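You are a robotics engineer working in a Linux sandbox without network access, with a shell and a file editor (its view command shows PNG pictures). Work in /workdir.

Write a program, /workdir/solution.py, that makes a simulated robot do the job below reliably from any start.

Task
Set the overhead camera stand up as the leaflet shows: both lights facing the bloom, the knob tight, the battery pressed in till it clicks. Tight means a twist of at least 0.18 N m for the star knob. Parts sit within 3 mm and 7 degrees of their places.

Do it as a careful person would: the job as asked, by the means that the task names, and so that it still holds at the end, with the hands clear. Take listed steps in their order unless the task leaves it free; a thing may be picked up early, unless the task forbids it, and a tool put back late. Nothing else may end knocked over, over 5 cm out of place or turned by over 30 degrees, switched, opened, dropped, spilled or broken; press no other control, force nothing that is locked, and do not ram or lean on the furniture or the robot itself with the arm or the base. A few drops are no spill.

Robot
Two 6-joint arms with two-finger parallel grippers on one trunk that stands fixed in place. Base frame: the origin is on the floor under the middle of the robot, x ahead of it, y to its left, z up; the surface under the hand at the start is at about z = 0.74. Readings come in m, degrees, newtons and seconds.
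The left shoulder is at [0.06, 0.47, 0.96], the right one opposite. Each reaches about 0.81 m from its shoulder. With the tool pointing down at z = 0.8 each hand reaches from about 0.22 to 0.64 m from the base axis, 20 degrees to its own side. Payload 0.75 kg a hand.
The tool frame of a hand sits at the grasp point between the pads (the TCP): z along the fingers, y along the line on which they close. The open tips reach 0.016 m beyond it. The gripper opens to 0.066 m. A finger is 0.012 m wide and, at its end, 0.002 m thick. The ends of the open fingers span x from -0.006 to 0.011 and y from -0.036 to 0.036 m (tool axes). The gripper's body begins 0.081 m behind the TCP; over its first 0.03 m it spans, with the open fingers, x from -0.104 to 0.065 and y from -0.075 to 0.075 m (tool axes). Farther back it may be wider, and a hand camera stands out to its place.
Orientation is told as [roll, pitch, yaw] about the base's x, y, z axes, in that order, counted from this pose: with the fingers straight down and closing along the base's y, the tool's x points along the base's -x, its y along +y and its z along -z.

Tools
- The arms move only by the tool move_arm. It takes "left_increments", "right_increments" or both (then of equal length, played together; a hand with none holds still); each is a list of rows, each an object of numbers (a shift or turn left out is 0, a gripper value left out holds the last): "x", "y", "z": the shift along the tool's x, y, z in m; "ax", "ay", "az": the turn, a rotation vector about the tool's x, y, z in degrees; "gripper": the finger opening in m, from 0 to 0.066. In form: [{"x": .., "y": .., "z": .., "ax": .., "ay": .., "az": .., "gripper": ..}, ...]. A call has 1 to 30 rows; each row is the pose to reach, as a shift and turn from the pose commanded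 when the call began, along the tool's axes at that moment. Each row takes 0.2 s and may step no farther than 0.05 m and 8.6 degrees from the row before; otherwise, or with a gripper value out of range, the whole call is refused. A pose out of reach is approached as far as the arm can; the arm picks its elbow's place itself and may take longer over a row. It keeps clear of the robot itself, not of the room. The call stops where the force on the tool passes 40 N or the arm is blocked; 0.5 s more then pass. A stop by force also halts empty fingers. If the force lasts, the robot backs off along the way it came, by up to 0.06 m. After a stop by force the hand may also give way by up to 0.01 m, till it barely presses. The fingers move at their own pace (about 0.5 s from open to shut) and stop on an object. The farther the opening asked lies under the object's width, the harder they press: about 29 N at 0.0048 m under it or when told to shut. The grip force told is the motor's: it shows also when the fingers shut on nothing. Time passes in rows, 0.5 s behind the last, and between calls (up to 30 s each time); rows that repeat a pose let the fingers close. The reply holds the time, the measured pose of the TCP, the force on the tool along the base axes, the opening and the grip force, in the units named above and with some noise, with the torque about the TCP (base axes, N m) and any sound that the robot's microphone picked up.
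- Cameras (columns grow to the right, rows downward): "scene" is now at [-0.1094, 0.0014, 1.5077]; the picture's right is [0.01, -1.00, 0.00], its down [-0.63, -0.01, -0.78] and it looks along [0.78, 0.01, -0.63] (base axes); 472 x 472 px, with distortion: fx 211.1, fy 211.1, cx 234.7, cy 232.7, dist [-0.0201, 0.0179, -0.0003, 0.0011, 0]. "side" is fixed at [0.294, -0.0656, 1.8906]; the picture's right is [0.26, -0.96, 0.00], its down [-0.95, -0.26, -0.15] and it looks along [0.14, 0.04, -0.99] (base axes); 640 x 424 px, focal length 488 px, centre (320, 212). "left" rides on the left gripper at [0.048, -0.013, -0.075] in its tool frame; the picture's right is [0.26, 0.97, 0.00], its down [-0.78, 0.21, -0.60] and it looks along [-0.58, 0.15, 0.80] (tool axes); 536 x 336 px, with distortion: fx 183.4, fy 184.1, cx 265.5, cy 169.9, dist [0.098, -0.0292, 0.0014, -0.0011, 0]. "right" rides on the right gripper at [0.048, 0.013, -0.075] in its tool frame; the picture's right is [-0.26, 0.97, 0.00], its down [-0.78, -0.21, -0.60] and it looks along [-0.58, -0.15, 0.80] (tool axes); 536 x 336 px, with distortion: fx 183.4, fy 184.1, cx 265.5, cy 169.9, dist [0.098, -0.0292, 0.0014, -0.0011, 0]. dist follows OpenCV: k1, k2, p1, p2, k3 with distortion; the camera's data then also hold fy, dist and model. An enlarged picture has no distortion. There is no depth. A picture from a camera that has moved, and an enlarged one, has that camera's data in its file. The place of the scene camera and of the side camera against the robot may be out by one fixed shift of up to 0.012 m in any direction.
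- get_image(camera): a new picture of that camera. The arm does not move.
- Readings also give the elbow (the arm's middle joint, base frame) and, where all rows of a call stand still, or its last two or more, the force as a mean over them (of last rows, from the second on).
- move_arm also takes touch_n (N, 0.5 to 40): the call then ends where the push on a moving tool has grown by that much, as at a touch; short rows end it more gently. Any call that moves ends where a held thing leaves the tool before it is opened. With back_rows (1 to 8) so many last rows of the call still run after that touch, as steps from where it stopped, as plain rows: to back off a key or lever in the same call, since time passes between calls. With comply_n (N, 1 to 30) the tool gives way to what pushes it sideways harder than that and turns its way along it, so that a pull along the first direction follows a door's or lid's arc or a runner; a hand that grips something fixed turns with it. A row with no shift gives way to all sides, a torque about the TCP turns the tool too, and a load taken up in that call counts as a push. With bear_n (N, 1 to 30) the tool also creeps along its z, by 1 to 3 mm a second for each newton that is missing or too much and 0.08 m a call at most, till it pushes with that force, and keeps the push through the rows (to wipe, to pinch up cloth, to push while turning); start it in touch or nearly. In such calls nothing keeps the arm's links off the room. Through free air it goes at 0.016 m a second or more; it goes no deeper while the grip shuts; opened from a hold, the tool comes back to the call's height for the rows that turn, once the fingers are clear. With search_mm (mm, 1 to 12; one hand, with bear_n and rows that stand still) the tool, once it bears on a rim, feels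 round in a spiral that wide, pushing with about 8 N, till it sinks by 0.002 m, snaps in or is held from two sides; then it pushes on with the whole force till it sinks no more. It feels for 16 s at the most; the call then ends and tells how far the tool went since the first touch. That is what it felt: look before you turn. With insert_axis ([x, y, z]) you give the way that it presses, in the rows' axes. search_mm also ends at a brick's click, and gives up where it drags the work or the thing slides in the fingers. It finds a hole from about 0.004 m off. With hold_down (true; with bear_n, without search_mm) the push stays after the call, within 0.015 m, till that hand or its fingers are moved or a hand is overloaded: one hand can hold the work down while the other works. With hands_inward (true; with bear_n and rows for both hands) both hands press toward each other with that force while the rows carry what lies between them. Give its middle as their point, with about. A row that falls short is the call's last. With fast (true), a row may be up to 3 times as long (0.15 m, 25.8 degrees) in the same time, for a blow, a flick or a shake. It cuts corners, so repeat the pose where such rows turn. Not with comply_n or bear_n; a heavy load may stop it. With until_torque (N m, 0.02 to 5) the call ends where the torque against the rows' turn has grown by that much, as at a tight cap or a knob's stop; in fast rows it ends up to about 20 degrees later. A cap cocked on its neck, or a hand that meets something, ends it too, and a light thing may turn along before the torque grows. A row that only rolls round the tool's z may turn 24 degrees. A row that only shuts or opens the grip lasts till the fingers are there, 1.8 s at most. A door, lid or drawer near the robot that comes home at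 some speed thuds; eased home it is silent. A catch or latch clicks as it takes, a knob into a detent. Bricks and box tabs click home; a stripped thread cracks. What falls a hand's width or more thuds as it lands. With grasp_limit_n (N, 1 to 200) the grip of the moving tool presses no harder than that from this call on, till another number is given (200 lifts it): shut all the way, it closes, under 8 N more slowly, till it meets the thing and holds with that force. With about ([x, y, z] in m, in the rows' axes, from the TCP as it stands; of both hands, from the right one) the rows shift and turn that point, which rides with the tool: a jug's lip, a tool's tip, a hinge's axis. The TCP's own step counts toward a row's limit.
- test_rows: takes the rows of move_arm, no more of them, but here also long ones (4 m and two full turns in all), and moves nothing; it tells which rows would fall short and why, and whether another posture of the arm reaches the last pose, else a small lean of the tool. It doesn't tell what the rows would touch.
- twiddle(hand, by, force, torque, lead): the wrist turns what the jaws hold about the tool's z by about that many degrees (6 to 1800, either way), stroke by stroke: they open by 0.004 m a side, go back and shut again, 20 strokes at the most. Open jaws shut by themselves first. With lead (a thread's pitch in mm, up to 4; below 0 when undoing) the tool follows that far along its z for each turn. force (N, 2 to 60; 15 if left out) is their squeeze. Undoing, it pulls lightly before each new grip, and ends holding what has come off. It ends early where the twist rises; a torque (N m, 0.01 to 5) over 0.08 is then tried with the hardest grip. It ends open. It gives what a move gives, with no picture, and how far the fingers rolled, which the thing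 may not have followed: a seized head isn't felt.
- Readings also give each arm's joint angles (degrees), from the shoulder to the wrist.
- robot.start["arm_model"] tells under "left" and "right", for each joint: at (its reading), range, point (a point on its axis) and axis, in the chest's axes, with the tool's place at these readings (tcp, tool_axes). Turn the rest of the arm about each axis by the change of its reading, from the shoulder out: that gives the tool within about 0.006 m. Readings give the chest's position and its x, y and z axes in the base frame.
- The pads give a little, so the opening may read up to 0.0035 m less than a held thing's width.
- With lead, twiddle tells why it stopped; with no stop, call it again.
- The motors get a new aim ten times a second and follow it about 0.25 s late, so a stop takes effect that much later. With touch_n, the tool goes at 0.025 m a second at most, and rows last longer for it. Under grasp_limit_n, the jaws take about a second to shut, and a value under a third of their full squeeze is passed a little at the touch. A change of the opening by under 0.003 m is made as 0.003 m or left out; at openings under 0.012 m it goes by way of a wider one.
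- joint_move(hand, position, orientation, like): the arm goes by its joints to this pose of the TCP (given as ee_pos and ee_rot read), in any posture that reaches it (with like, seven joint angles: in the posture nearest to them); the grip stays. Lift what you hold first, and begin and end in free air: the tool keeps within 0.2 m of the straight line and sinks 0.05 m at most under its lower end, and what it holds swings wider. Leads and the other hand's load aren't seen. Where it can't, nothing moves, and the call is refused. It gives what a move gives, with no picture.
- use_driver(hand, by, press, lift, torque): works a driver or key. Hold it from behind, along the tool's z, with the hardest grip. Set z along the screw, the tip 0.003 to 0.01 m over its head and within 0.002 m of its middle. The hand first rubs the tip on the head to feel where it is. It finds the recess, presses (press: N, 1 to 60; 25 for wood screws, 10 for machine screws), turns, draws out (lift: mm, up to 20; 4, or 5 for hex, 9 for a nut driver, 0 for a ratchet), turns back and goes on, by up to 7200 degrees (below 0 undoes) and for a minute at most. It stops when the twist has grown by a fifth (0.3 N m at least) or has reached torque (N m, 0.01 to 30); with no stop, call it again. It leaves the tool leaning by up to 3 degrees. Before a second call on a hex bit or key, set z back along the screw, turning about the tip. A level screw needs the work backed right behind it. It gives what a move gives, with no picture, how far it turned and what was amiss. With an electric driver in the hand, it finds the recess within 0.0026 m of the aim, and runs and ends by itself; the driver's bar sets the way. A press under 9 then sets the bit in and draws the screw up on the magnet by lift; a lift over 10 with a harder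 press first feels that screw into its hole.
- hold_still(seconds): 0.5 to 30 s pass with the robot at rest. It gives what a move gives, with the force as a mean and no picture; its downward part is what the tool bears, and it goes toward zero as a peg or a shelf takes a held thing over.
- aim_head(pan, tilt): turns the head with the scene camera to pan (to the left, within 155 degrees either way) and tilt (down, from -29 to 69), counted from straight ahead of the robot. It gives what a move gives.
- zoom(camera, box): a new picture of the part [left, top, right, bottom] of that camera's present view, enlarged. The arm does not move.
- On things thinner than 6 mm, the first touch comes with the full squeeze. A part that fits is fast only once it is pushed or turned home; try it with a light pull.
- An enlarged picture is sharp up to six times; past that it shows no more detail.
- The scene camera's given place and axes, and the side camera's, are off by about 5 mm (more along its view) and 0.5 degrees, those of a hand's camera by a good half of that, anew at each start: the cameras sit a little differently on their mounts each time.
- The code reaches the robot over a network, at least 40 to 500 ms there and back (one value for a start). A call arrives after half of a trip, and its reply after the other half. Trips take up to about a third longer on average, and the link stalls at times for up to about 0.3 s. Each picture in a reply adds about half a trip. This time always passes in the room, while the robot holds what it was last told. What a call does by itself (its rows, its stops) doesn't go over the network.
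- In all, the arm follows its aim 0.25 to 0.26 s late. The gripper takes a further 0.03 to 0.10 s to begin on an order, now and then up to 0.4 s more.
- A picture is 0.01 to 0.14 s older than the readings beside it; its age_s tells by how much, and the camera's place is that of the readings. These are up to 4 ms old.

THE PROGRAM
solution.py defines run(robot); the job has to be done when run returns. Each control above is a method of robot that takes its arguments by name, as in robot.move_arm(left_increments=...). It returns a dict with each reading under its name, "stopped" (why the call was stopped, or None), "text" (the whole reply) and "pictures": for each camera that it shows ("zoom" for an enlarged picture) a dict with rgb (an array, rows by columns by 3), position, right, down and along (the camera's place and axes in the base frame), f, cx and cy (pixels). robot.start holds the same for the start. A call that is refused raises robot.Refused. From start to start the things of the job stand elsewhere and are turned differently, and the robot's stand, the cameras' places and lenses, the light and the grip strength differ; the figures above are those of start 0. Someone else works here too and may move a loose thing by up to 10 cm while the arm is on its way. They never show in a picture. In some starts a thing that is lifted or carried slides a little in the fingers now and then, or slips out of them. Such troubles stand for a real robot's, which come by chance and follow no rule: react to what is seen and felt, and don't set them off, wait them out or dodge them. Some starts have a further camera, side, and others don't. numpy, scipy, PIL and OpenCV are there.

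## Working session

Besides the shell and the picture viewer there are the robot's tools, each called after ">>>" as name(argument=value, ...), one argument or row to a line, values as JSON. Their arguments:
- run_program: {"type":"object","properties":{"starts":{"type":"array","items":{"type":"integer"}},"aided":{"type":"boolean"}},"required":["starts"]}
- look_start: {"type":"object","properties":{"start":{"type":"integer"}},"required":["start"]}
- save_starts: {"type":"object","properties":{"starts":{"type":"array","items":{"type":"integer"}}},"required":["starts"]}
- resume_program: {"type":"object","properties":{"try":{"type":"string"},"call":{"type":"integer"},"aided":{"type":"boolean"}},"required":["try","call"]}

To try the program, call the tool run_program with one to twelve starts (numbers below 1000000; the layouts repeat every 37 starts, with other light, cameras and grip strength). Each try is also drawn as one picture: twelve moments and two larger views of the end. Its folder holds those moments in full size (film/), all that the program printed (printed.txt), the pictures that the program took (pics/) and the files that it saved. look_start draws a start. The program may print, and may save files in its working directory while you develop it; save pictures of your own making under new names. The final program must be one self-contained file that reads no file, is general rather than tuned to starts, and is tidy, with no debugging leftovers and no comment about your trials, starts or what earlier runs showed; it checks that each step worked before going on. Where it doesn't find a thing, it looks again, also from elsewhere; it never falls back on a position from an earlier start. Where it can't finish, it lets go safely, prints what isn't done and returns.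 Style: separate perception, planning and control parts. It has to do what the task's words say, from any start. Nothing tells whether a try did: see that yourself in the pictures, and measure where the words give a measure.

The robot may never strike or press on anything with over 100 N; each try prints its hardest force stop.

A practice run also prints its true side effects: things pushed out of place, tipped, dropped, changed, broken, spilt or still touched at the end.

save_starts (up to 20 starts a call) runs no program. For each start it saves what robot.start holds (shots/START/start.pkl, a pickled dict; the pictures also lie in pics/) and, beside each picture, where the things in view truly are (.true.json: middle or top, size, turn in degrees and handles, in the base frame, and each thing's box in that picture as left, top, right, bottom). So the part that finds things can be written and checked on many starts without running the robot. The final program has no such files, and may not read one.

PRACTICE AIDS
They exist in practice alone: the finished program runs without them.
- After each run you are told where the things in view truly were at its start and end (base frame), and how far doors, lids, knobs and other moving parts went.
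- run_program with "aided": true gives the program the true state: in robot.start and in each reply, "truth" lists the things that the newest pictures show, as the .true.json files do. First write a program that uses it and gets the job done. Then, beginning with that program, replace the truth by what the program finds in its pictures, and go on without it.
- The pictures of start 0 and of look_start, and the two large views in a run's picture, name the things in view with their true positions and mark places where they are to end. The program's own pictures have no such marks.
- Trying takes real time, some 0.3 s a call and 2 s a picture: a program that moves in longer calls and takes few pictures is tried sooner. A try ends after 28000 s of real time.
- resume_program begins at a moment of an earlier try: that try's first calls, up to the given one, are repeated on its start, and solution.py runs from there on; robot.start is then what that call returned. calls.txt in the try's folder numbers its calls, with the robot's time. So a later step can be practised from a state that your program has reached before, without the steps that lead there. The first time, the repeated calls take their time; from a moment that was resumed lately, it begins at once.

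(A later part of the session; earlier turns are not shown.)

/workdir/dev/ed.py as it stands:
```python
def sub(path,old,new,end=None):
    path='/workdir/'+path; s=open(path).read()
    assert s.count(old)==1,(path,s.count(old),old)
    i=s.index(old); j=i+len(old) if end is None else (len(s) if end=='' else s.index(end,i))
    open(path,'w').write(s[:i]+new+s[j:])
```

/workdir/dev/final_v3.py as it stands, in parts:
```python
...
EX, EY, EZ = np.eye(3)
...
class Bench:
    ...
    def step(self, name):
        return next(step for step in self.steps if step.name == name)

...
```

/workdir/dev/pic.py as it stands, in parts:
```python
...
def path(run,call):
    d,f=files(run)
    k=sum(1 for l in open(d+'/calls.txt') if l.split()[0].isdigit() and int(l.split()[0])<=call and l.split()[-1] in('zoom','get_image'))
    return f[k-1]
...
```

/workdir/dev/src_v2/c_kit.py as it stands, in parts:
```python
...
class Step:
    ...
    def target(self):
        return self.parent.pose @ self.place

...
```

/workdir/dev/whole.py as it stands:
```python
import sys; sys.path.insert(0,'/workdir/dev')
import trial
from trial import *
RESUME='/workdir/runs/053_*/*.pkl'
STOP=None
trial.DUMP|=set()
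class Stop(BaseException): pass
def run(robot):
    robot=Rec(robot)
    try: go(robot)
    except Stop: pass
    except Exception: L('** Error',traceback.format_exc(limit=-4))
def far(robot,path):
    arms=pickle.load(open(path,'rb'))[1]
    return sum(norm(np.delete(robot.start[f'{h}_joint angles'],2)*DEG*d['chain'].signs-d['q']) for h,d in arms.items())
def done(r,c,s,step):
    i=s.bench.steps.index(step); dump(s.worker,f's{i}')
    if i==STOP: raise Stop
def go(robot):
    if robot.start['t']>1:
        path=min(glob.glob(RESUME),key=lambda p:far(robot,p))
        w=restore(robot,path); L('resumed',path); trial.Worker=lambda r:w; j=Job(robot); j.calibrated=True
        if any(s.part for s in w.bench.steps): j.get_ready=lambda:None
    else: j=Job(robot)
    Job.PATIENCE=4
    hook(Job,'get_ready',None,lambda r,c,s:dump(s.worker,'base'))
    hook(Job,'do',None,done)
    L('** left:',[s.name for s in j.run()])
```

```bash
cd /workdir; ls runs | tail -5; ls runs/068_*; grep -h "\*\* lean\|Setback" runs/068_*/log.txt | grep -v pressing | head -80; cat dev/lean2.py
```

```text
067_start355
068_start340
068_start344
068_start352
068_start353
runs/068_start340:
base.pkl
calls.txt
film
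film.png
log.txt
moves.txt
pics
printed.txt
s0.pkl
s1.pkl
s10.pkl
s2.pkl
s3.pkl
s4.pkl
s5.pkl
s6.pkl
s7.pkl
s8.pkl
s9.pkl
solution.py
v

runs/068_start344:
base.pkl
calls.txt
film
film.png
log.txt
moves.txt
pics
printed.txt
s0.pkl
s1.pkl
s10.pkl
s2.pkl
s3.pkl
s4.pkl
s5.pkl
s6.pkl
s7.pkl
s8.pkl
s9.pkl
solution.py
v

runs/068_start352:
base.pkl
calls.txt
film
film.png
log.txt
moves.txt
pics
printed.txt
s0.pkl
s1.pkl
s10.pkl
s2.pkl
s3.pkl
s4.pkl
s5.pkl
s6.pkl
s7.pkl
s8.pkl
s9.pkl
solution.py
v

runs/068_start353:
base.pkl
calls.txt
film
film.png
log.txt
moves.txt
pics
printed.txt
s0.pkl
s1.pkl
s10.pkl
s2.pkl
s3.pkl
s4.pkl
s5.pkl
s6.pkl
s7.pkl
s8.pkl
s9.pkl
solution.py
v
 893  970s ** lean start knob [-0.6 -3.1  1. ] cw [-1.1 -3.   1. ] cam [ 0.7 -3.  -2. ] bat [ 0.7 -3.  -2. ] base [0.391, 0.03, 0.762] -32.0 0
 907  980s ** lean after 2 knob [-0.3 -1.7  0. ] cw [-0.8 -1.6  1. ] cam [ 1.  -1.7 -1. ] bat [ 0.2 -2.2 -2. ] base [0.391, 0.03, 0.762] -32.0 0
 931  997s ** lean after 0 knob [-0.3 -1.7  0. ] cw [ 0.  -1.1  0. ] cam [ 0.2 -2.2 -1. ] bat [ 0.2 -2.2 -1. ] base [0.391, 0.03, 0.762] -32.0 0
 955 1013s ** lean after 4 knob [-0.3 -1.7  0. ] cw [-0.8 -1.6  1. ] cam [-0.3 -1.3 -1. ] bat [-0.3 -1.3 -2. ] base [0.391, 0.03, 0.762] -32.0 0
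 979 1031s ** lean after 1 knob [ 0.2 -2.6  0. ] cw [-0.8 -1.6  1. ] cam [-0.3 -1.3 -2. ] bat [ 0.2 -2.2 -2. ] base [0.391, 0.03, 0.762] -32.0 0
1003 1051s ** lean after 3 knob [-0.3 -1.7  0. ] cw [ 0.  -1.1  0. ] cam [-0.3 -1.3 -1. ] bat [-0.3 -1.3 -1. ] base [0.391, 0.03, 0.762] -32.0 0
1027 1068s ** lean after 2 knob [ 0.6 -1.2  0. ] cw [ 0.  -1.1  0. ] cam [-0.9 -0.5 -1. ] bat [-0.9 -0.5 -1. ] base [0.391, 0.03, 0.762] -32.0 0
1051 1084s ** lean after 0 knob [ 0.  -0.3  0. ] cw [0.4 0.3 0. ] cam [-2.2 -0.2  0. ] bat [-2.2 -0.2 -1. ] base [0.391, 0.03, 0.762] -32.0 0
1075 1100s ** lean after 4 knob [-0.3 -1.7  0. ] cw [ 0.  -1.1  1. ] cam [-0.3 -1.3 -1. ] bat [-0.3 -1.3 -2. ] base [0.391, 0.03, 0.762] -32.0 0
1099 1120s ** lean after 1 knob [-0.3 -1.7  0. ] cw [ 0.  -1.1  0. ] cam [-0.3 -1.3 -1. ] bat [-0.3 -1.3 -1. ] base [0.391, 0.03, 0.762] -32.0 0
1123 1141s ** lean after 3 knob [ 0.6 -1.2  0. ] cw [ 0.  -1.1  0. ] cam [-0.  0. -1.] bat [-0.  0. -1.] base [0.391, 0.03, 0.762] -32.0 0
 426  430s ** Setback: the boom is not where it was.
 847  841s ** lean start knob [ 0.5 -2.5  1. ] cw [ 0.8 -3.   1. ] cam [-0.9 -2.4 -2. ] bat [-0.9 -2.4 -2. ] base [0.354, -0.016, 0.762] -7.0 0
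 861  851s ** lean after 2 knob [ 0.3 -1.5  0. ] cw [ 0.5 -1.1  1. ] cam [-1.  -1.4 -1. ] bat [-1.  -1.4 -2. ] base [0.354, -0.016, 0.762] -7.0 0
 889  875s ** lean after 0 knob [ 0.3 -1.5  0. ] cw [ 0.6 -2.1  1. ] cam [-2.  -1.5 -1. ] bat [-2.  -1.5 -2. ] base [0.354, -0.016, 0.762] -7.0 0
 917  900s ** lean after 4 knob [ 0.2 -0.5  0. ] cw [ 0.5 -1.1  0. ] cam [-1.1 -0.4 -1. ] bat [-1.  -1.4 -1. ] base [0.354, -0.016, 0.762] -7.0 0
 945  923s ** lean after 1 knob [ 0.2 -0.5  0. ] cw [ 0.5 -1.1  0. ] cam [-1.1 -0.4 -1. ] bat [-1.1 -0.4 -1. ] base [0.354, -0.016, 0.762] -7.0 0
 973  947s ** lean after 3 knob [ 0.2 -0.5  0. ] cw [ 0.5 -1.1  0. ] cam [-1.1 -0.4 -1. ] bat [-1.1 -0.4 -1. ] base [0.354, -0.016, 0.762] -7.0 0
1001  972s ** lean after 2 knob [ 0.2 -0.5  0. ] cw [ 0.5 -1.1  0. ] cam [-2.1 -0.6 -1. ] bat [-2.1 -0.6 -1. ] base [0.354, -0.016, 0.762] -7.0 0
1029  995s ** lean after 0 knob [ 0.2 -0.5  0. ] cw [ 0.5 -1.1  0. ] cam [-2.1 -0.6 -1. ] bat [-2.1 -0.6 -1. ] base [0.354, -0.016, 0.762] -7.0 0
1057 1019s ** lean after 4 knob [ 0.2 -0.5  0. ] cw [ 0.5 -1.1  0. ] cam [-1.  -1.4 -1. ] bat [-1.  -1.4 -1. ] base [0.354, -0.016, 0.762] -7.0 0
1085 1045s ** lean after 1 knob [ 0.2 -0.5  0. ] cw [ 0.5 -1.1  0. ] cam [-1.1 -0.4 -1. ] bat [-1.1 -0.4 -1. ] base [0.354, -0.016, 0.762] -7.0 0
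1113 1066s ** lean after 3 knob [ 0.2 -0.5  0. ] cw [ 0.5 -1.1  0. ] cam [-1.1 -0.4 -1. ] bat [-1.1 -0.4 -1. ] base [0.354, -0.016, 0.762] -7.0 0
 170  207s ** Setback: the left arm stopped in row 6 (left hand): the held thing left the tool; the commanded pose is now the measured one.
 196  228s ** Setback: the plinth is not where it was.
 848  854s ** lean start knob [ 0.1 -2.9  1. ] cw [ 0.5 -3.8  1. ] cam [-2.  -3.1 -2. ] bat [-1.9 -4.1 -2. ] base [0.369, -0.013, 0.762] -3.0 0
 862  865s ** lean after 2 knob [ 0.1 -2.9  0. ] cw [ 0.4 -2.8  1. ] cam [-1.  -3.1 -2. ] bat [-1.  -3.1 -2. ] base [0.369, -0.013, 0.762] -3.0 0
 890  889s ** lean after 0 knob [-1. -1.  0.] cw [ 0.4 -1.8  0. ] cam [-2.1 -1.1 -1. ] bat [-2.  -2.1 -1. ] base [0.369, -0.013, 0.762] -3.0 0
 918  912s ** lean after 4 knob [ 0.  -1.9  0. ] cw [-0.6 -1.9  0. ] cam [-1.  -2.1 -1. ] bat [-1.  -2.1 -1. ] base [0.369, -0.013, 0.762] -3.0 0
 946  937s ** lean after 1 knob [ 0.  -1.9  0. ] cw [ 0.4 -1.8  0. ] cam [-2.1 -1.1 -1. ] bat [-2.  -2.1 -1. ] base [0.369, -0.013, 0.762] -3.0 0
 974  960s ** lean after 3 knob [ 0.  -1.9  0. ] cw [ 0.4 -1.8  0. ] cam [-1.  -2.1 -1. ] bat [-1.  -2.1 -1. ] base [0.369, -0.013, 0.762] -3.0 0
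1002  985s ** lean after 2 knob [-0.  -0.9  0. ] cw [ 0.4 -1.8  0. ] cam [-2.1 -1.1 -1. ] bat [-2.1 -1.1 -1. ] base [0.369, -0.013, 0.762] -3.0 0
1030 1007s ** lean after 0 knob [-0.  -0.9  0. ] cw [ 0.4 -1.8  0. ] cam [-2.1 -1.1 -1. ] bat [-2.1 -1.1 -1. ] base [0.369, -0.013, 0.762] -3.0 0
1058 1032s ** lean after 4 knob [ 0.  -1.9  0. ] cw [-0.6 -1.9  0. ] cam [-0.1 -1.  -1. ] bat [-0.1 -1.  -1. ] base [0.369, -0.013, 0.762] -3.0 0
1086 1057s ** lean after 1 knob [-0.  -0.9  0. ] cw [ 0.4 -1.8  0. ] cam [-1.1 -0.1 -1. ] bat [-1.1 -1.1 -1. ] base [0.369, -0.013, 0.762] -3.0 0
1114 1078s ** lean after 3 knob [ 0.  -1.9  0. ] cw [ 0.4 -1.8  0. ] cam [-0. -2. -1.] bat [-0. -2. -1.] base [0.369, -0.013, 0.762] -3.0 0
 171  225s ** Setback: the plinth or its place does not show.
 336  393s ** Setback: the right arm finds no free way.
 618  659s ** Setback: the left arm stopped in row 6 (left hand): the held thing left the tool; the commanded pose is now the measured one.
1012 1059s ** lean start knob [-0.9 -2.7  1. ] cw [ 0.  -3.3  1. ] cam [-1.3 -2.4 -2. ] bat [-1.3 -2.4 -2. ] base [0.393, 0.004, 0.762] -6.0 0
1026 1069s ** lean after 2 knob [ 0.  -1.6  0. ] cw [-0.1 -2.3  0. ] cam [-1.5 -0.4 -1. ] bat [-1.4 -1.4 -1. ] base [0.393, 0.004, 0.762] -6.0 0
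1054 1090s ** lean after 0 knob [-1.1 -0.7  0. ] cw [-0.2 -1.3  0. ] cam [-2.5 -0.5 -1. ] bat [-2.5 -0.5 -1. ] base [0.393, 0.004, 0.762] -6.0 0
1082 1116s ** lean after 4 knob [ 0.  -1.6  0. ] cw [-0.1 -2.3  1. ] cam [-1.3 -2.4 -2. ] bat [-1.3 -2.4 -2. ] base [0.393, 0.004, 0.762] -6.0 0
1110 1140s ** lean after 1 knob [ 0.  -1.6  0. ] cw [-0.1 -2.3  1. ] cam [-2.3 -2.5 -1. ] bat [-2.3 -2.5 -2. ] base [0.393, 0.004, 0.762] -6.0 0
1138 1167s ** lean after 3 knob [-0.1 -0.6  0. ] cw [-0.2 -1.3  0. ] cam [-2.4 -1.5 -1. ] bat [-2.4 -1.5 -1. ] base [0.393, 0.004, 0.762] -6.0 0
1166 1194s ** lean after 2 knob [ 0.1 -2.6  0. ] cw [-0.1 -2.3  1. ] cam [-1.3 -2.4 -2. ] bat [-1.2 -3.4 -2. ] base [0.393, 0.004, 0.762] -6.0 0
1194 1221s ** lean after 0 knob [-0.7 -1.7  0. ] cw [ 0.5 -2.3  1. ] cam [-2.5 -2.5 -1. ] bat [-2.5 -2.5 -1. ] base [0.393, 0.004, 0.762] -6.0 0
1222 1250s ** lean after 4 knob [ 0.2 -0.6  0. ] cw [-0.6 -1.4  0. ] cam [-0.7 -1.3 -1. ] bat [-0.7 -1.3 -1. ] base [0.393, 0.004, 0.762] -6.0 0
1250 1275s ** lean after 1 knob [ 0.3 -1.6  0. ] cw [ 0.4 -1.3  0. ] cam [-1.7 -1.4 -1. ] bat [-1.5 -2.4 -1. ] base [0.393, 0.004, 0.762] -6.0 0
1278 1302s ** lean after 3 knob [ 0.3 -1.6  0. ] cw [ 0.5 -2.3  1. ] cam [-1.5 -2.4 -1. ] bat [-1.5 -2.4 -2. ] base [0.393, 0.004, 0.762] -6.0 0
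exec(open('/workdir/dev/whole.py').read())
def lean(w,tag):
    w.eyes.robot.get_image(camera='scene')
    T={n:np.array(v[0][0]['centre'])*1e3 for n,v in G.truth.items()}
    l=sorted([np.array(t['centre'])*1e3 for t,_ in G.truth['light']],key=lambda p:p[0])
    b=G.truth['base'][0][0]; R=rz(b['yaw']*DEG)
    if len(l)==2: G.ex=unit(l[1]-l[0])
    if hasattr(G,'ex'): ex=G.ex; ey=unit(np.cross(EZ,ex)); R=np.c_[ex,ey,np.cross(ex,ey)]
    f=lambda n,nom:(T[n]-T['base'])@R-nom
    L('** lean',tag,'knob',f('knob',(0,65,163)),'cw',f('counterweight',(0,121,160)),'cam',f('camera',(0,-40,159)),'bat',f('battery',(0,-40,182)),'base',b['centre'],b['yaw'],b['tilt'])
def nudge(w,side):
    step=w.bench.step('counterweight'); step.part.pose=step.target
    arm,tool=w.touch(step,step.part)
    arm.push(moved(tool,-5*MM*EZ),FINGERTIP,-8*EZ-side*step.target[:3,0],stir=False)
    lean(w,f'  pressing {side}')
    arm.relax(); arm.straight(moved(arm.pose,5*MM*EZ),pace=0.3*MM,learn=False); w.let_go(arm,0); step.part.pose=step.target
    lean(w,f'after {side}')
def relean(w):
    step=w.bench.step('battery'); step.part.pose=step.target; keep=step.parent.pose
    arm,tool=w.touch(step,step.parent); arm.push(tool,FINGERTIP,-12*EZ,stir=False); w.let_go(arm,0); w.bench.shift(step.parent,keep)
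def rc(w):
    w.park(); lean(w,'start')
    for i,side in enumerate((2,0,4,1,3,2,0,4,1,3)):
        try:
            if i: relean(w)
            nudge(w,side)
        except Setback as e: L('** Setback',e)
    w.park(); raise Stop
Worker.right_column=rc
```

```bash
cd /workdir; grep -n "def right_column" -A45 src/j_skills.py; grep -n "def touch" -A25 src/j_skills.py; wc -l dev/final_v3.py; md5sum dev/final_v3.py; cat dev/build.sh
```

```text
292:    def right_column(self):
293-        """The push on the battery leans the column over in its socket. A light press on the counterweight stands it up again."""
294-        step = self.bench.step('counterweight')
295-        step.part.pose = step.target
296-        arm, tool = self.touch(step, step.part)
297-        arm.push(moved(tool, -5 * MM * EZ), FINGERTIP, -8 * EZ, stir=False)
298-        arm.relax()
299-        arm.straight(moved(arm.pose, 5 * MM * EZ), pace=0.3 * MM, learn=False)
300-        self.let_go(arm, 0)
301-        step.part.pose = step.target
302-
303-    def seated(self, step, views):
304-        return self.eyes.measure_joint(step, step.part, views) and step.seats(step.part.pose)
305-
306-    def inspect(self, step):
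307-        """Looks at a part on the stand from three sides, and says whether it is in its place."""
308-        views = [self.eyes.joint_views(step, step.part, [camera], span=0.13)[0] for camera in self.sides(step.part, 3, 0.45)]
309-        views[0].doubt = 0
310-        return self.seated(step, views)
311-
312-    def screw(self, step):
313-        """Turns the knob down stroke by stroke, and then tightens it."""
314-        arm, knob, tip, opening = self.nearest_arm(step.part.middle), step.part, FINGERTIP * EZ, 0.052
315-        height = np.clip(step.miss(knob.pose)[2], 0, 7 * MM)
316-
317-        def tool(above):
318-            """The tool on the knob's axis, rolled as it is now."""
319-            axes = swing(arm.pose[:3, 2], -step.target[:3, 2]) @ arm.pose[:3, :3]
320-            return frame(axes, apply(step.target, (above + 15 * MM) * EZ) - axes @ tip)
321-
322-        self.park(arm.partner)
323-        arm.opening = opening
324-        self.go(arm, tool(height + 0.03))
325-        arm.roll(-60 * DEG * int((arm.q[5] + 170 * DEG) / (60 * DEG)), 23 * DEG)
326-        for _ in range(14):
327-            arm.straight(tool(height), pace=3 * MM)
328-            arm.settle(tool(height), tip, 0.8 * MM, 3)
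329-            arm.grip(0, 12)
330-            if arm.gap < 0.026:
331-                break
332-            stopped = arm.roll(min(300 * DEG, 150 * DEG - arm.q[5]), 15 * DEG, until_torque=0.12)
333-            if stopped and height < 2.5 * MM and self.tighten(arm):
334-                self.let_go(arm, opening)
335-                return
336-            height = max(height - 0.85 * MM, 0)
337-            arm.grip(opening)
271:    def touch(self, step, mark):
272-        """Lays the shut fingertips on top of a fitted part, watching a mark on the way; gives the arm and its tool's pose."""
273-        up, top = step.target[:3, 2], apply(inv(mark.pose) @ step.target, step.kind.shape.high[2] * EZ)
274-        arm, tool = plan_touch(self.room, step.part, apply(mark.pose, top) + 10 * MM * up, -8 * MM * up)
275-        self.approach(arm, mark, inv(mark.pose) @ tool, 0)
276-        tool, arm.clicked = moved(arm.pose, apply(mark.pose, top) - apply(arm.pose, FINGERTIP)), False
277-        arm.straight(tool, pace=2 * MM, learn=False)
278-        return arm, tool
279-
280-    def press(self, step):
281-        """Presses a part that sits on its catch with the fingertips, till it clicks or is seen to be home."""
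282-        part, down = step.part, -step.target[:3, 2]
283-        arm, tool = self.touch(step, step.parent)
284-        arm.push_till_click(tool, FINGERTIP, down)
285-        self.let_go(arm, 0)
286-        part.pose = step.target
287-        if not arm.clicked:
288-            part.pose = moved(part.pose, -3 * MM * down)
289-            if not (self.inspect(step) and step.miss(part.pose)[2] < 1.5 * MM):
290-                raise Setback(f'the {part.name} does not click home')
291-
292-    def right_column(self):
293-        """The push on the battery leans the column over in its socket. A light press on the counterweight stands it up again."""
294-        step = self.bench.step('counterweight')
295-        step.part.pose = step.target
296-        arm, tool = self.touch(step, step.part)
2885 dev/final_v3.py
cc626dac2312b81d9f2b471f8e170c6d  dev/final_v3.py
#!/bin/bash
cd /workdir; cat src/[a-z]_*.py > solution.py; python3 -c "import solution" && wc -l solution.py
```

```bash
cd /workdir; grep -h "\*\* lean" runs/068_start352/log.txt runs/068_start353/log.txt | cut -c1-170; grep -n "def push" -A40 src/*arm*.py src/*control*.py 2>/dev/null | head -90; ls src; cat /tmp/fin/u.py | cut -c1-220
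```

```text
 848  854s ** lean start knob [ 0.1 -2.9  1. ] cw [ 0.5 -3.8  1. ] cam [-2.  -3.1 -2. ] bat [-1.9 -4.1 -2. ] base [0.369, -0.013, 0.762] -3.0 0
 856  860s ** lean   pressing 2 knob [-0.  -0.9  0. ] cw [ 0.3 -0.9  0. ] cam [-1.1 -1.1 -1. ] bat [-1.1 -1.1 -1. ] base [0.369, -0.013, 0.762] -3.0 0
 862  865s ** lean after 2 knob [ 0.1 -2.9  0. ] cw [ 0.4 -2.8  1. ] cam [-1.  -3.1 -2. ] bat [-1.  -3.1 -2. ] base [0.369, -0.013, 0.762] -3.0 0
 884  884s ** lean   pressing 0 knob [ 2.  -0.8  0. ] cw [ 2.4 -1.8  0. ] cam [-0.1 -1.  -1. ] bat [ 1. -2. -1.] base [0.369, -0.013, 0.762] -3.0 0
 890  889s ** lean after 0 knob [-1. -1.  0.] cw [ 0.4 -1.8  0. ] cam [-2.1 -1.1 -1. ] bat [-2.  -2.1 -1. ] base [0.369, -0.013, 0.762] -3.0 0
 912  908s ** lean   pressing 4 knob [-2. -1.  0.] cw [-1.7 -0.9  0. ] cam [-3.1 -1.2  0. ] bat [-3.1 -1.2 -1. ] base [0.369, -0.013, 0.762] -3.0 0
 918  912s ** lean after 4 knob [ 0.  -1.9  0. ] cw [-0.6 -1.9  0. ] cam [-1.  -2.1 -1. ] bat [-1.  -2.1 -1. ] base [0.369, -0.013, 0.762] -3.0 0
 940  931s ** lean   pressing 1 knob [0.9 0.1 0. ] cw [ 1.3 -0.8  0. ] cam [-0.1 -0.   0. ] bat [-0.1 -0.   0. ] base [0.369, -0.013, 0.762] -3.0 0
 946  937s ** lean after 1 knob [ 0.  -1.9  0. ] cw [ 0.4 -1.8  0. ] cam [-2.1 -1.1 -1. ] bat [-2.  -2.1 -1. ] base [0.369, -0.013, 0.762] -3.0 0
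 968  956s ** lean   pressing 3 knob [-1. -1.  0.] cw [-0.7 -0.9  0. ] cam [-2.1 -1.1 -1. ] bat [-2.1 -1.1 -1. ] base [0.369, -0.013, 0.762] -3.0 0
 974  960s ** lean after 3 knob [ 0.  -1.9  0. ] cw [ 0.4 -1.8  0. ] cam [-1.  -2.1 -1. ] bat [-1.  -2.1 -1. ] base [0.369, -0.013, 0.762] -3.0 0
 996  980s ** lean   pressing 2 knob [-0.  -0.9  0. ] cw [ 0.4 -1.8  0. ] cam [-1.1 -1.1 -1. ] bat [-1.  -2.1 -1. ] base [0.369, -0.013, 0.762] -3.0 0
1002  985s ** lean after 2 knob [-0.  -0.9  0. ] cw [ 0.4 -1.8  0. ] cam [-2.1 -1.1 -1. ] bat [-2.1 -1.1 -1. ] base [0.369, -0.013, 0.762] -3.0 0
1024 1002s ** lean   pressing 0 knob [ 1.  -0.9  0. ] cw [ 1.3 -0.8  0. ] cam [-0.1 -0.   0. ] bat [ 0.9 -0.  -1. ] base [0.369, -0.013, 0.762] -3.0 0
1030 1007s ** lean after 0 knob [-0.  -0.9  0. ] cw [ 0.4 -1.8  0. ] cam [-2.1 -1.1 -1. ] bat [-2.1 -1.1 -1. ] base [0.369, -0.013, 0.762] -3.0 0
1052 1025s ** lean   pressing 4 knob [-2. -1.  0.] cw [-1.6 -1.9  0. ] cam [-2.1 -1.1 -1. ] bat [-2.1 -1.1 -1. ] base [0.369, -0.013, 0.762] -3.0 0
1058 1032s ** lean after 4 knob [ 0.  -1.9  0. ] cw [-0.6 -1.9  0. ] cam [-0.1 -1.  -1. ] bat [-0.1 -1.  -1. ] base [0.369, -0.013, 0.762] -3.0 0
1080 1053s ** lean   pressing 1 knob [0.9 0.1 0. ] cw [ 1.3 -0.8  0. ] cam [-0.2  0.9  0. ] bat [-0.2  0.9  0. ] base [0.369, -0.013, 0.762] -3.0 0
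1086 1057s ** lean after 1 knob [-0.  -0.9  0. ] cw [ 0.4 -1.8  0. ] cam [-1.1 -0.1 -1. ] bat [-1.1 -1.1 -1. ] base [0.369, -0.013, 0.762] -3.0 0
1108 1074s ** lean   pressing 3 knob [-1. -1.  0.] cw [-0.6 -1.9  0. ] cam [-1.1 -1.1 -1. ] bat [-1.  -2.1 -1. ] base [0.369, -0.013, 0.762] -3.0 0
1114 1078s ** lean after 3 knob [ 0.  -1.9  0. ] cw [ 0.4 -1.8  0. ] cam [-0. -2. -1.] bat [-0. -2. -1.] base [0.369, -0.013, 0.762] -3.0 0
1012 1059s ** lean start knob [-0.9 -2.7  1. ] cw [ 0.  -3.3  1. ] cam [-1.3 -2.4 -2. ] bat [-1.3 -2.4 -2. ] base [0.393, 0.004, 0.762] -6.0 0
1020 1064s ** lean   pressing 2 knob [-0.2  0.4  0. ] cw [ 0.7 -0.2  0. ] cam [-0.7  0.7  0. ] bat [-0.7  0.7  0. ] base [0.393, 0.004, 0.762] -6.0 0
1026 1069s ** lean after 2 knob [ 0.  -1.6  0. ] cw [-0.1 -2.3  0. ] cam [-1.5 -0.4 -1. ] bat [-1.4 -1.4 -1. ] base [0.393, 0.004, 0.762] -6.0 0
1048 1085s ** lean   pressing 0 knob [ 0.9 -0.5  0. ] cw [ 1.7 -0.1  0. ] cam [ 0.4 -0.2  0. ] bat [ 0.4 -0.2 -1. ] base [0.393, 0.004, 0.762] -6.0 0
1054 1090s ** lean after 0 knob [-1.1 -0.7  0. ] cw [-0.2 -1.3  0. ] cam [-2.5 -0.5 -1. ] bat [-2.5 -0.5 -1. ] base [0.393, 0.004, 0.762] -6.0 0
1076 1110s ** lean   pressing 4 knob [-1.2  0.3  0. ] cw [-1.4  0.6  0. ] cam [-2.7  0.5  0. ] bat [-2.7  0.5  0. ] base [0.393, 0.004, 0.762] -6.0 0
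1082 1116s ** lean after 4 knob [ 0.  -1.6  0. ] cw [-0.1 -2.3  1. ] cam [-1.3 -2.4 -2. ] bat [-1.3 -2.4 -2. ] base [0.393, 0.004, 0.762] -6.0 0
1104 1133s ** lean   pressing 1 knob [0.8 0.5 0. ] cw [ 0.7 -0.2  0. ] cam [-0.6 -0.3  0. ] bat [-0.6 -0.3 -1. ] base [0.393, 0.004, 0.762] -6.0 0
1110 1140s ** lean after 1 knob [ 0.  -1.6  0. ] cw [-0.1 -2.3  1. ] cam [-2.3 -2.5 -1. ] bat [-2.3 -2.5 -2. ] base [0.393, 0.004, 0.762] -6.0 0
1132 1161s ** lean   pressing 3 knob [-0.2  0.4  0. ] cw [-0.3 -0.3  0. ] cam [-1.5 -0.4  0. ] bat [-1.5 -0.4  0. ] base [0.393, 0.004, 0.762] -6.0 0
1138 1167s ** lean after 3 knob [-0.1 -0.6  0. ] cw [-0.2 -1.3  0. ] cam [-2.4 -1.5 -1. ] bat [-2.4 -1.5 -1. ] base [0.393, 0.004, 0.762] -6.0 0
1160 1188s ** lean   pressing 2 knob [-0.2  0.4  0. ] cw [ 0.7 -0.2  0. ] cam [-1.5 -0.4  0. ] bat [-0.6 -0.3  0. ] base [0.393, 0.004, 0.762] -6.0 0
1166 1194s ** lean after 2 knob [ 0.1 -2.6  0. ] cw [-0.1 -2.3  1. ] cam [-1.3 -2.4 -2. ] bat [-1.2 -3.4 -2. ] base [0.393, 0.004, 0.762] -6.0 0
1188 1215s ** lean   pressing 0 knob [1.1 0.5 0. ] cw [ 2.3 -0.1  0. ] cam [ 0.2 -0.2  0. ] bat [ 0.2 -0.2  0. ] base [0.393, 0.004, 0.762] -6.0 0
1194 1221s ** lean after 0 knob [-0.7 -1.7  0. ] cw [ 0.5 -2.3  1. ] cam [-2.5 -2.5 -1. ] bat [-2.5 -2.5 -1. ] base [0.393, 0.004, 0.762] -6.0 0
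1216 1243s ** lean   pressing 4 knob [-1.9  0.2  0. ] cw [-1.7 -0.5  0. ] cam [-2.8 -0.5  0. ] bat [-2.8 -0.5  0. ] base [0.393, 0.004, 0.762] -6.0 0
1222 1250s ** lean after 4 knob [ 0.2 -0.6  0. ] cw [-0.6 -1.4  0. ] cam [-0.7 -1.3 -1. ] bat [-0.7 -1.3 -1. ] base [0.393, 0.004, 0.762] -6.0 0
1244 1269s ** lean   pressing 1 knob [1.1 0.5 0. ] cw [ 1.3 -0.2  0. ] cam [-0.8 -0.3  0. ] bat [ 0.2 -0.2  0. ] base [0.393, 0.004, 0.762] -6.0 0
1250 1275s ** lean after 1 knob [ 0.3 -1.6  0. ] cw [ 0.4 -1.3  0. ] cam [-1.7 -1.4 -1. ] bat [-1.5 -2.4 -1. ] base [0.393, 0.004, 0.762] -6.0 0
1272 1297s ** lean   pressing 3 knob [0.1 0.4 0. ] cw [ 1.3 -0.2  0. ] cam [-0.8 -0.3  0. ] bat [-0.8 -0.3 -1. ] base [0.393, 0.004, 0.762] -6.0 0
1278 1302s ** lean after 3 knob [ 0.3 -1.6  0. ] cw [ 0.5 -2.3  1. ] cam [-1.5 -2.4 -1. ] bat [-1.5 -2.4 -2. ] base [0.393, 0.004, 0.762] -6.0 0
src/h_control.py:214:    def push(self, pose, point, force, stir=True):
src/h_control.py-215-        """Presses toward a pose with a force through a point that rides with the tool. Each joint is commanded as far beyond
src/h_control.py-216-        its place as its stiffness asks, so the tool does not tilt. The light joints may stir it round meanwhile."""
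src/h_control.py-217-        q = self.chain.solve(pose, 8 * DEG)
src/h_control.py-218-        if q is None:
src/h_control.py-219-            raise Setback(f'the {self.hand} hand cannot reach its goal')
src/h_control.py-220-        torques, lags = self.chain.jacobian(q).T @ np.r_[force, np.cross(pose[:3, :3] @ point, force)], self._lags(q)
src/h_control.py-221-        aim = q + torques / STIFFNESS - lags.mean(0) + np.diff(lags, axis=0)[0] / 2 * np.clip(torques / 0.5, -1, 1)
src/h_control.py-222-        swirl = [np.array([0.5 * np.cos(turn), 0, 0, 0.8 * np.cos(turn), 0.6 * np.sin(turn), 0]) * DEG * np.sin(turn / 6)
src/h_control.py-223-                 for turn in np.arange(1, 24 * stir) * np.pi / 4]
src/h_control.py-224-        self._send([self.aim + (aim - self.aim) * share for share in (0.25, 0.5, 0.75)] + [aim + step for step in swirl] + [aim] * 2)
src/h_control.py-225-
src/h_control.py:226:    def push_till_click(self, pose, point, way):
src/h_control.py-227-        """Presses toward a pose, ever harder, till something clicks."""
src/h_control.py-228-        for force in range(6, 25, 3):
src/h_control.py-229-            if not self.clicked:
src/h_control.py-230-                self.push(pose, point, force * way, stir=force > 16)
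src/h_control.py-231-
src/h_control.py-232-    def grip(self, opening, limit=200):
src/h_control.py-233-        """Opens or shuts the fingers, pressing with the limit at most."""
src/h_control.py-234-        self.opening = float(np.clip(opening, 0, OPEN))
src/h_control.py-235-        options = {} if limit == self.grip_limit else {'grasp_limit_n': limit}
src/h_control.py-236-        self.grip_limit = limit
src/h_control.py-237-        self._send([self.aim] * (3 if limit == 200 else 8), **options)
a_geometry.py
b_shapes.py
c_kit.py
d_vision.py
e_search.py
f_arm_model.py
g_planning.py
h_control.py
i_eyes.py
j_skills.py
k_job.py
import numpy as np
D={
340:"391 29 762 -32;369 -5 760 -125;369 -5 781 -46;451 -55 799 148;290 44 799 -31;425 83 837 57;410 60 914 -33;456 131 922 -150;368 -6 920 -33;396 39 931 169;425 83 925 -24;368 -6 943 147",
341:"357 -14 762 -11;349 -54 760 -135;349 -54 781 -132;441 -72 799 169;256 -34 799 -11;369 49 837 -102;363 22 914 -12;381 105 922 -39;347 -53 921 168;357 -2 931 102;369 49 925 178;347 -53 943 169",
342:"364 30 762 -25;347 -6 760 -28;347 -6 781 -20;434 -47 799 155;262 34 799 -25;392 88 837 -115;380 64 914 -26;416 139 922 -56;345 -6 920 -26;369 41 931 -54;392 88 925 102;345 -6 943 155",
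343:"368 -5 762 -8;362 -45 760 -28;362 -45 781 -9;456 -58 799 172;268 -32 799 -8;377 58 837 -8;372 30 914 -9;385 113 923 -56;360 -46 919 172;368 5 930 70;376 57 925 121;360 -47 942 172",
344:"353 -16 762 -7;348 -55 760 18;348 -55 781 -10;443 -67 799 173;254 -45 799 -6;361 48 837 -97;357 20 914 -8;368 103 923 -104;346 -57 920 -8;353 -5 931 -162;361 47 925 -57;346 -58 942 173",
345:"381 -10 762 -10;374 -49 760 -166;374 -49 781 8;468 -66 799 170;280 -34 799 -9;391 53 837 -10;386 26 914 -10;401 108 922 58;373 -51 920 -10;383 2 931 70;391 53 925 179;373 -51 943 170",
346:"378 -10 761 -2;377 -51 759 -157;376 -51 780 161;471 -54 799 178;281 -47 797 -3;380 55 836 -93;377 27 913 -3;381 111 921 108;374 -51 919 -3;375 2 930 64;378 54 924 -172;374 -51 942 177",
347:"391 -4 761 -4;388 -44 759 -55;388 -44 780 157;483 -51 799 176;293 -37 797 -5;395 60 836 -5;393 33 913 -5;400 115 921 -27;386 -45 919 175;390 8 930 43;395 60 924 71;386 -45 942 175",
348:"350 2 762 -7;345 -38 760 124;344 -37 781 -13;439 -49 799 173;251 -27 799 -7;357 66 837 -97;353 39 914 -8;364 121 922 -120;343 -39 920 -7;349 14 931 23;357 66 925 -58;343 -39 943 173",
349:"378 0 762 -8;373 -40 760 -2;373 -40 781 -28;468 -52 799 172;279 -27 799 -8;387 63 837 -98;383 36 914 -8;394 119 922 -131;372 -42 920 172;380 12 931 75;387 63 925 61;372 -42 942 172",
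350:"391 3 761 -5;388 -36 759 -78;387 -36 780 -61;482 -44 799 176;293 -29 797 -5;395 68 836 -95;391 40 913 -6;400 123 921 74;383 -37 919 -7;388 15 930 57;394 67 924 4;382 -37 942 173",
351:"355 -12 762 -18;343 -50 760 160;342 -50 781 5;433 -80 799 162;252 -21 799 -18;375 49 837 -18;366 23 914 -19;393 102 922 -98;342 -50 920 -19;359 -1 931 -144;375 49 925 50;342 -50 943 160",
352:"370 -12 762 -3;368 -51 760 -33;368 -51 781 -19;463 -57 799 177;273 -47 799 -3;373 52 837 -3;371 24 914 -5;379 107 923 155;363 -54 920 174;369 -1 930 60;373 51 925 -8;363 -54 942 175",
353:"391 1 761 -1;390 -40 759 -76;390 -40 780 -106;485 -41 799 178;294 -37 797 -2;391 65 836 -92;389 37 913 -3;394 121 921 22;384 -40 919 -3;387 12 930 62;390 65 924 8;383 -40 942 177",
354:"383 -15 761 1;383 -56 759 -152;383 -55 780 -176;478 -54 799 -179;288 -56 797 1;381 49 836 -89;380 21 913 0;381 105 921 64;379 -57 919 -1;380 -4 929 167;380 48 924 -49;379 -57 942 179",
355:"365 -16 762 -8;360 -56 760 -163;360 -56 781 145;454 -68 799 172;265 -43 799 -8;373 48 837 -8;369 20 914 -8;381 103 923 -119;359 -56 920 -8;365 -4 930 89;373 47 925 -175;359 -56 942 -9"}
N='base plinth bloom lightF lightN column boom weight camera mic knob battery'.split()
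P=dict(plinth='base',bloom='plinth',lightF='base',lightN='base',column='base',boom='column',weight='boom',camera='boom',mic='boom',knob='column',battery='camera')
NOM=dict(base=(0,0,0),plinth=(0,-40,-2),bloom=(0,-40,19),lightF=(95,-40,37),lightN=(-95,-40,37),column=(0,65,75),boom=(0,37.5,152),weight=(0,121,160),camera=(0,-40,159),mic=(0,13,169),knob=(0,65,163),battery=(0,-40,182))
def rot(a): a=np.radians(a); return np.array([[np.cos(a),np.sin(a),0],[-np.sin(a),np.cos(a),0],[0,0,1]])
for s,t in D.items():
    v=dict(zip(N,[np.array(x.split(),float) for x in t.split(';')])); R={};B={};Y={}
    for n,p in P.items():
        ref=v['boom'][3] if p in('boom','camera') else v['base'][3]
        R[n]=np.linalg.norm(rot(ref)@(v[n][:3]-v[p][:3])-np.subtract(NOM[n],NOM[p]))
        B[n]=np.linalg.norm(rot(v['base'][3])@(v[n][:3]-v['base'][:3])-NOM[n])
        if n in('lightF','lightN','column','boom','camera','battery'): Y[n]=abs((v[n][3]-v['base'][3]+45)%90-45)
    face=[(v[n][3]-v['base'][3]-a+180)%360-180 for n,a in(('lightF',180),('lightN',0))]
    f=lambda d:'%s %.1f'%max(d.items(),key=lambda e:e[1])
    print(s,'| on its carrier:',f(R),'| from base:',f(B),'| yaw:',f(Y),'| lights',face,'| battery',v['battery'][2]-v['camera'][2],'| base z',v['base'][2])
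```

```bash
cd /workdir; python3 - <<'E'
import sys; sys.path.insert(0,'dev')
from ed import sub
sub('src/j_skills.py','''        """The push on the battery leans the column over in its socket. A light press on the counterweight stands it up again."""
''','''        """The push on the battery leans the column over in its socket, and tightening the knob twists it. A light, slanting press
        on the counterweight stands it up straight again."""
''')
sub('src/j_skills.py','FINGERTIP, -8 * EZ, stir=False)','FINGERTIP, -8 * EZ - 3 * step.target[:3, 0], stir=False)')
E
dev/build.sh; cp solution.py dev/final_v4.py; diff dev/final_v3.py solution.py; md5sum solution.py; grep -n "counterweight" src/c_kit.py src/k_job.py src/j_skills.py | head -20; cat dev/ed.py
```

```text
2886 solution.py
2611c2611,2612
<         """The push on the battery leans the column over in its socket. A light press on the counterweight stands it up again."""
---
>         """The push on the battery leans the column over in its socket, and tightening the knob twists it. A light, slanting press
>         on the counterweight stands it up straight again."""
2615c2616
<         arm.push(moved(tool, -5 * MM * EZ), FINGERTIP, -8 * EZ, stir=False)
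---
>         arm.push(moved(tool, -5 * MM * EZ), FINGERTIP, -8 * EZ - 3 * step.target[:3, 0], stir=False)
2832af46b044d6d1040767f0d7460719  solution.py
src/c_kit.py:182:         'boom': boom_kind(), 'knob': knob_kind(), 'counterweight': weight_kind(), 'camera': camera_kind(),
src/c_kit.py:197:           ('counterweight', 'boom', at(0, 83.5, 12)),
src/c_kit.py:206:           'counterweight': [('parts board', at(75, -25, 18))],
src/j_skills.py:294:        on the counterweight stands it up straight again."""
src/j_skills.py:295:        step = self.bench.step('counterweight')
def sub(path,old,new,end=None):
    path='/workdir/'+path; s=open(path).read()
    assert s.count(old)==1,(path,s.count(old),old)
    i=s.index(old); j=i+len(old) if end is None else (len(s) if end=='' else s.index(end,i))
    open(path,'w').write(s[:i]+new+s[j:])
```

```bash
cd /workdir; grep -n "class Step" -A75 src/*.py | cut -d- -f3- | head -120; cat src/k_job.py
```

```text
src/c_kit.py:236:class Step:
    """One of the leaflet's steps."""
    name: str
    parent: Thing
    place: np.ndarray
    part: Thing = None          # the part that has been fitted
    done: bool = False

    @property
    def kind(self):
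        return KINDS[self.name]

    @property
    def target(self):
        return self.parent.pose @ self.place

    @property
    def mouth(self):
        """Where the part's foot goes in."""
        return apply(self.target, self.kind.foot + self.kind.entry * EZ)

    def miss(self, pose):
        """Where the foot of the part at this pose is from its place, along the axes of that."""
        foot = np.array(self.kind.foot, float)
        return (apply(pose, foot) - apply(self.kind.like(self.target, pose), foot)) @ self.target[:3, :3]

    def astray(self, pose):
        """How far from the middle of the mouth the axis of the part at this pose passes."""
        foot = apply(self.kind.like(pose, self.target), np.array(self.kind.foot, float))
        return norm(np.cross(self.mouth - foot, pose[:3, 2]))

    def entered(self, pose):
        """Whether the foot of the part at this pose has passed the mouth."""
        depth = self.kind.entry - self.miss(pose)[2]
        return depth > 2.5 * MM and self.astray(pose) < 2 * MM + 0.4 * depth

    def seats(self, pose):
        """Whether the part at this pose is in its place, or sits on its thread or its catch."""
        kind = self.kind
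        turn = angle(pose[:3, 2], self.target[:3, 2]) if kind.screwed else kind.gap(pose, self.target)[1]
        return self.astray(pose) < 5 * MM and self.miss(pose)[2] < kind.proud and turn < (15 if kind.shape.ragged else 9) * DEG

    def assign(self, part):
        """Notes that a part is on, or with None, that it is off again."""
        if self.part:
            self.part.parent, self.part.examined, self.done = None, False, False
        self.part = part
        if part:
            part.parent = self.parent


# ======================================================================================================================
# The job
# ======================================================================================================================

class Job:
    """Works through the leaflet. Whenever something goes wrong, it takes stock and tries again."""

    PATIENCE = 8

    def __init__(self, robot):
        self.worker = Worker(robot)
        self.arms, self.bench, self.room, self.eyes = self.worker.arms, self.worker.bench, self.worker.room, self.worker.eyes
        self.calibrated = False
        self.failed_grips = {part: [] for part in self.bench.parts}

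    def run(self):
        """Does as much as can be done, clears the hands, and gives the steps that are left."""
        if self.persist(self.get_ready) and self.assemble():
            self.persist(self.worker.right_column)
            if self.persist(self.review):
                self.assemble()
        self.persist(self.finish)
        return [step for step in self.bench.steps if not step.done]

    def assemble(self):
        return all(step.done or self.persist(self.do, step) for step in self.bench.steps)

    def persist(self, task, *arguments):
        for attempt in range(self.PATIENCE):
            try:
                if attempt:
                    self.empty_hands(insist=attempt % 3 == 0)
                    self.survey()
                task(*arguments)
                return True
            except (Setback, ValueError, LookupError, TypeError) as setback:
                print(f'Setback: {setback}.')
        return False

    def finish(self):
        self.empty_hands(insist=True)
        self.worker.park()

    # ---- knowing where things are

    def survey(self):
        """Finds the slabs and all loose parts with the head's camera, the arms being out of the way."""
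        self.worker.park()
        for pan in (0, 20, -20, 0):
            self.eyes.aim_head(pan)
            view = self.eyes.overview()
            if find_slabs(view, self.bench):
                break
        if any(slab.pose is None for slab in self.bench.slabs.values()):
            raise Setback('the base or a board does not show')
        find_table(view, self.bench)
        find_parts(view, self.bench, [part for part in self.bench.parts if not part.parent and not self.held(part)])

    def held(self, part):
        return any(arm.load is part for arm in self.arms.values())

    def empty_hands(self, insist):
        """Draws the hands back and puts down what they hold. The part that is due is kept if it would not lie steadily."""
        for arm in self.arms.values():
            if arm.load and arm.gap < 3 * MM:
                arm.load.pose = None
                arm.carry(None)
            self.worker.withdraw(arm)
        due = next((step.name for step in self.bench.steps if not step.done), None)
        for arm in self.arms.values():
            if arm.load:
                find_slabs(self.eyes.overview(), self.bench)
                move = Transfer(self.room, arm.load).plan()
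                if not move and (insist or arm.load.name != due):
                    move = Transfer(self.room, arm.load).plan([arm.load.pose[2, :3]])
                if move:
                    self.worker.put_down(move)

    def get_ready(self):
        if not self.calibrated:
            self.survey()
            self.calibrated = self.worker.calibrate()
            if not self.calibrated:
                raise Setback('the cameras disagree')
            self.survey()
        self.position_base(0.8)

    def position_base(self, slack):
        """Slides the base to where the arms can work on it, taking loose parts out of its way first."""
        base = self.bench['base']
        for attempt in range(12):
            if awkwardness(base.pose[None], self.room)[0] < slack:
                return
            movable = [part for part in self.bench.loose() if self.bench.ground(part.middle, -0.02) < TABLE + BOARD_HEIGHT / 1.5]
            fixed = self.bench.things([base, *self.bench.riders(base), *movable])
            path = plan_slide(self.room, fixed, slack + 0.3 * attempt)
            if len(path) == 1:
                return
            swept = apply_all(path, base.shape.cloud[::4]).reshape(-1, 3)
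            for part in movable:
                if plate_distance(path, footprints([part])).min() < 0.015:
                    self.set_aside(part, swept)
            self.worker.drag_base(*plan_drag(self.room, path, fixed + movable))
            self.survey()

    def review(self):
        """Looks over the parts that nothing holds down. One that has left its place is to be fitted again."""
        self.worker.park()
        for step in self.bench.steps:
            if not (step.kind.screwed or step.kind.clicks or self.bench.riders(step.part)):
                last_known = step.part.pose
                if not self.worker.seated(step, self.eyes.joint_views(step, step.part, ['scene'], span=0.15)):
                    step.part.pose = last_known
                    step.done = self.worker.inspect(step)

    # ---- moving parts about

    def blockers(self, part, goal, keep_off):
        """The loose parts that have to go before a part can be moved, and the first carry if there are none."""
        blockers = self.bench.burdens(part)
        for height in (0, part.kind.entry + LIFT) if goal is not None else ():
            blockers += self.bench.neighbours(part, moved(goal, height * EZ), 10 * MM)
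        if blockers:
            return blockers, None
        move = Transfer(self.room, part, goal, keep_off, shun=self.failed_grips[part]).plan()
        if move:
            return [], move
        move = Transfer(self.room, part, goal, keep_off, ignore=self.bench.loose()).plan()
        if not move:
            return [], None
        hands = [(hand_with(opening), backed(pose @ move.grip.tool, distance)) for distance in (0, 0.02, APPROACH)
                 for pose, opening in ((move.start, move.opening), (move.end, move.end_opening))]
        return [other for other in self.bench.loose([part]) if clearance(hands, [(other.shape, other.pose)]) < 3 * MM], None

    def take(self, part, goal, keep_off, waiting):
        """Picks a part up, after setting aside what is in its way or drawing the part itself into the open."""
        for _ in range(4):
            self.worker.examine(part)
            blockers, move = self.blockers(part, goal, keep_off)
            if move:
                try:
                    return self.worker.pick(part, move)
                except Setback:
                    self.failed_grips[part].append((move.arm.hand, move.start @ move.grip.tool))
                    raise
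            blockers = [other for other in blockers if other not in waiting]
            if blockers:
                berth = apply(part.pose, part.shape.middle + directions(200) * (part.shape.radius + 0.03))
                self.set_aside(blockers[0], np.vstack([keep_off, berth]), (*waiting, part))
            else:
                self.worker.shove(part, *plan_shove(self.room, part))
        raise Setback(f'there is no way to grip the {part.name}')

    def carry(self, part, goal=None, keep_off=NOWHERE, waiting=()):
        """Picks a part up and gives the carry that is to follow."""
        if not self.held(part):
            self.take(part, goal, keep_off, waiting)
        move = Transfer(self.room, part, goal, keep_off).plan() or Transfer(self.room, part).plan()
        if move is None:
            raise Setback(f'there is no room to put the {part.name} down')
        return move

    def set_aside(self, part, keep_off=NOWHERE, waiting=()):
        self.worker.put_down(self.carry(part, None, keep_off, waiting))

    # ---- the leaflet's steps

    def choose(self, step):
        """The part to use for a step."""
        spare = [part for part in self.bench.parts if part.name == step.name and not part.parent]
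        if all(part.pose is None for part in spare):
            self.worker.hunt(spare[0])
        return max((part for part in spare if part.pose is not None), key=lambda part: (self.held(part), part.pose[2, 2]))

    def do(self, step):
        if step.part and not self.worker.inspect(step):
            if self.bench.riders(step.part):
                raise Setback(f'the {step.name} is not in its place')
            step.assign(None)
        if not step.part:
            self.position_base(12)
            part = self.choose(step)
            for _ in range(5):
                move = self.carry(part, step.target)
                if move.last and part.kind.same(move.end, step.target, 1 * MM, 1 * DEG):
                    break
                self.worker.put_down(move)
            else:
                raise Setback(f'the {part.name} cannot be turned the right way')
            self.worker.fit(step, move)
        if step.kind.screwed:
            self.worker.screw(step)
            boom = self.bench.step('boom')
            self.bench.shift(boom.part, boom.target)
            step.part.pose = step.target
        if step.kind.clicks and not step.done:
            self.worker.press(step)
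        step.done = True


def run(robot):
    left = Job(robot).run()
    print('Not done: ' + ', '.join(step.name for step in left) + '.' if left else 'The stand is set up.')
```

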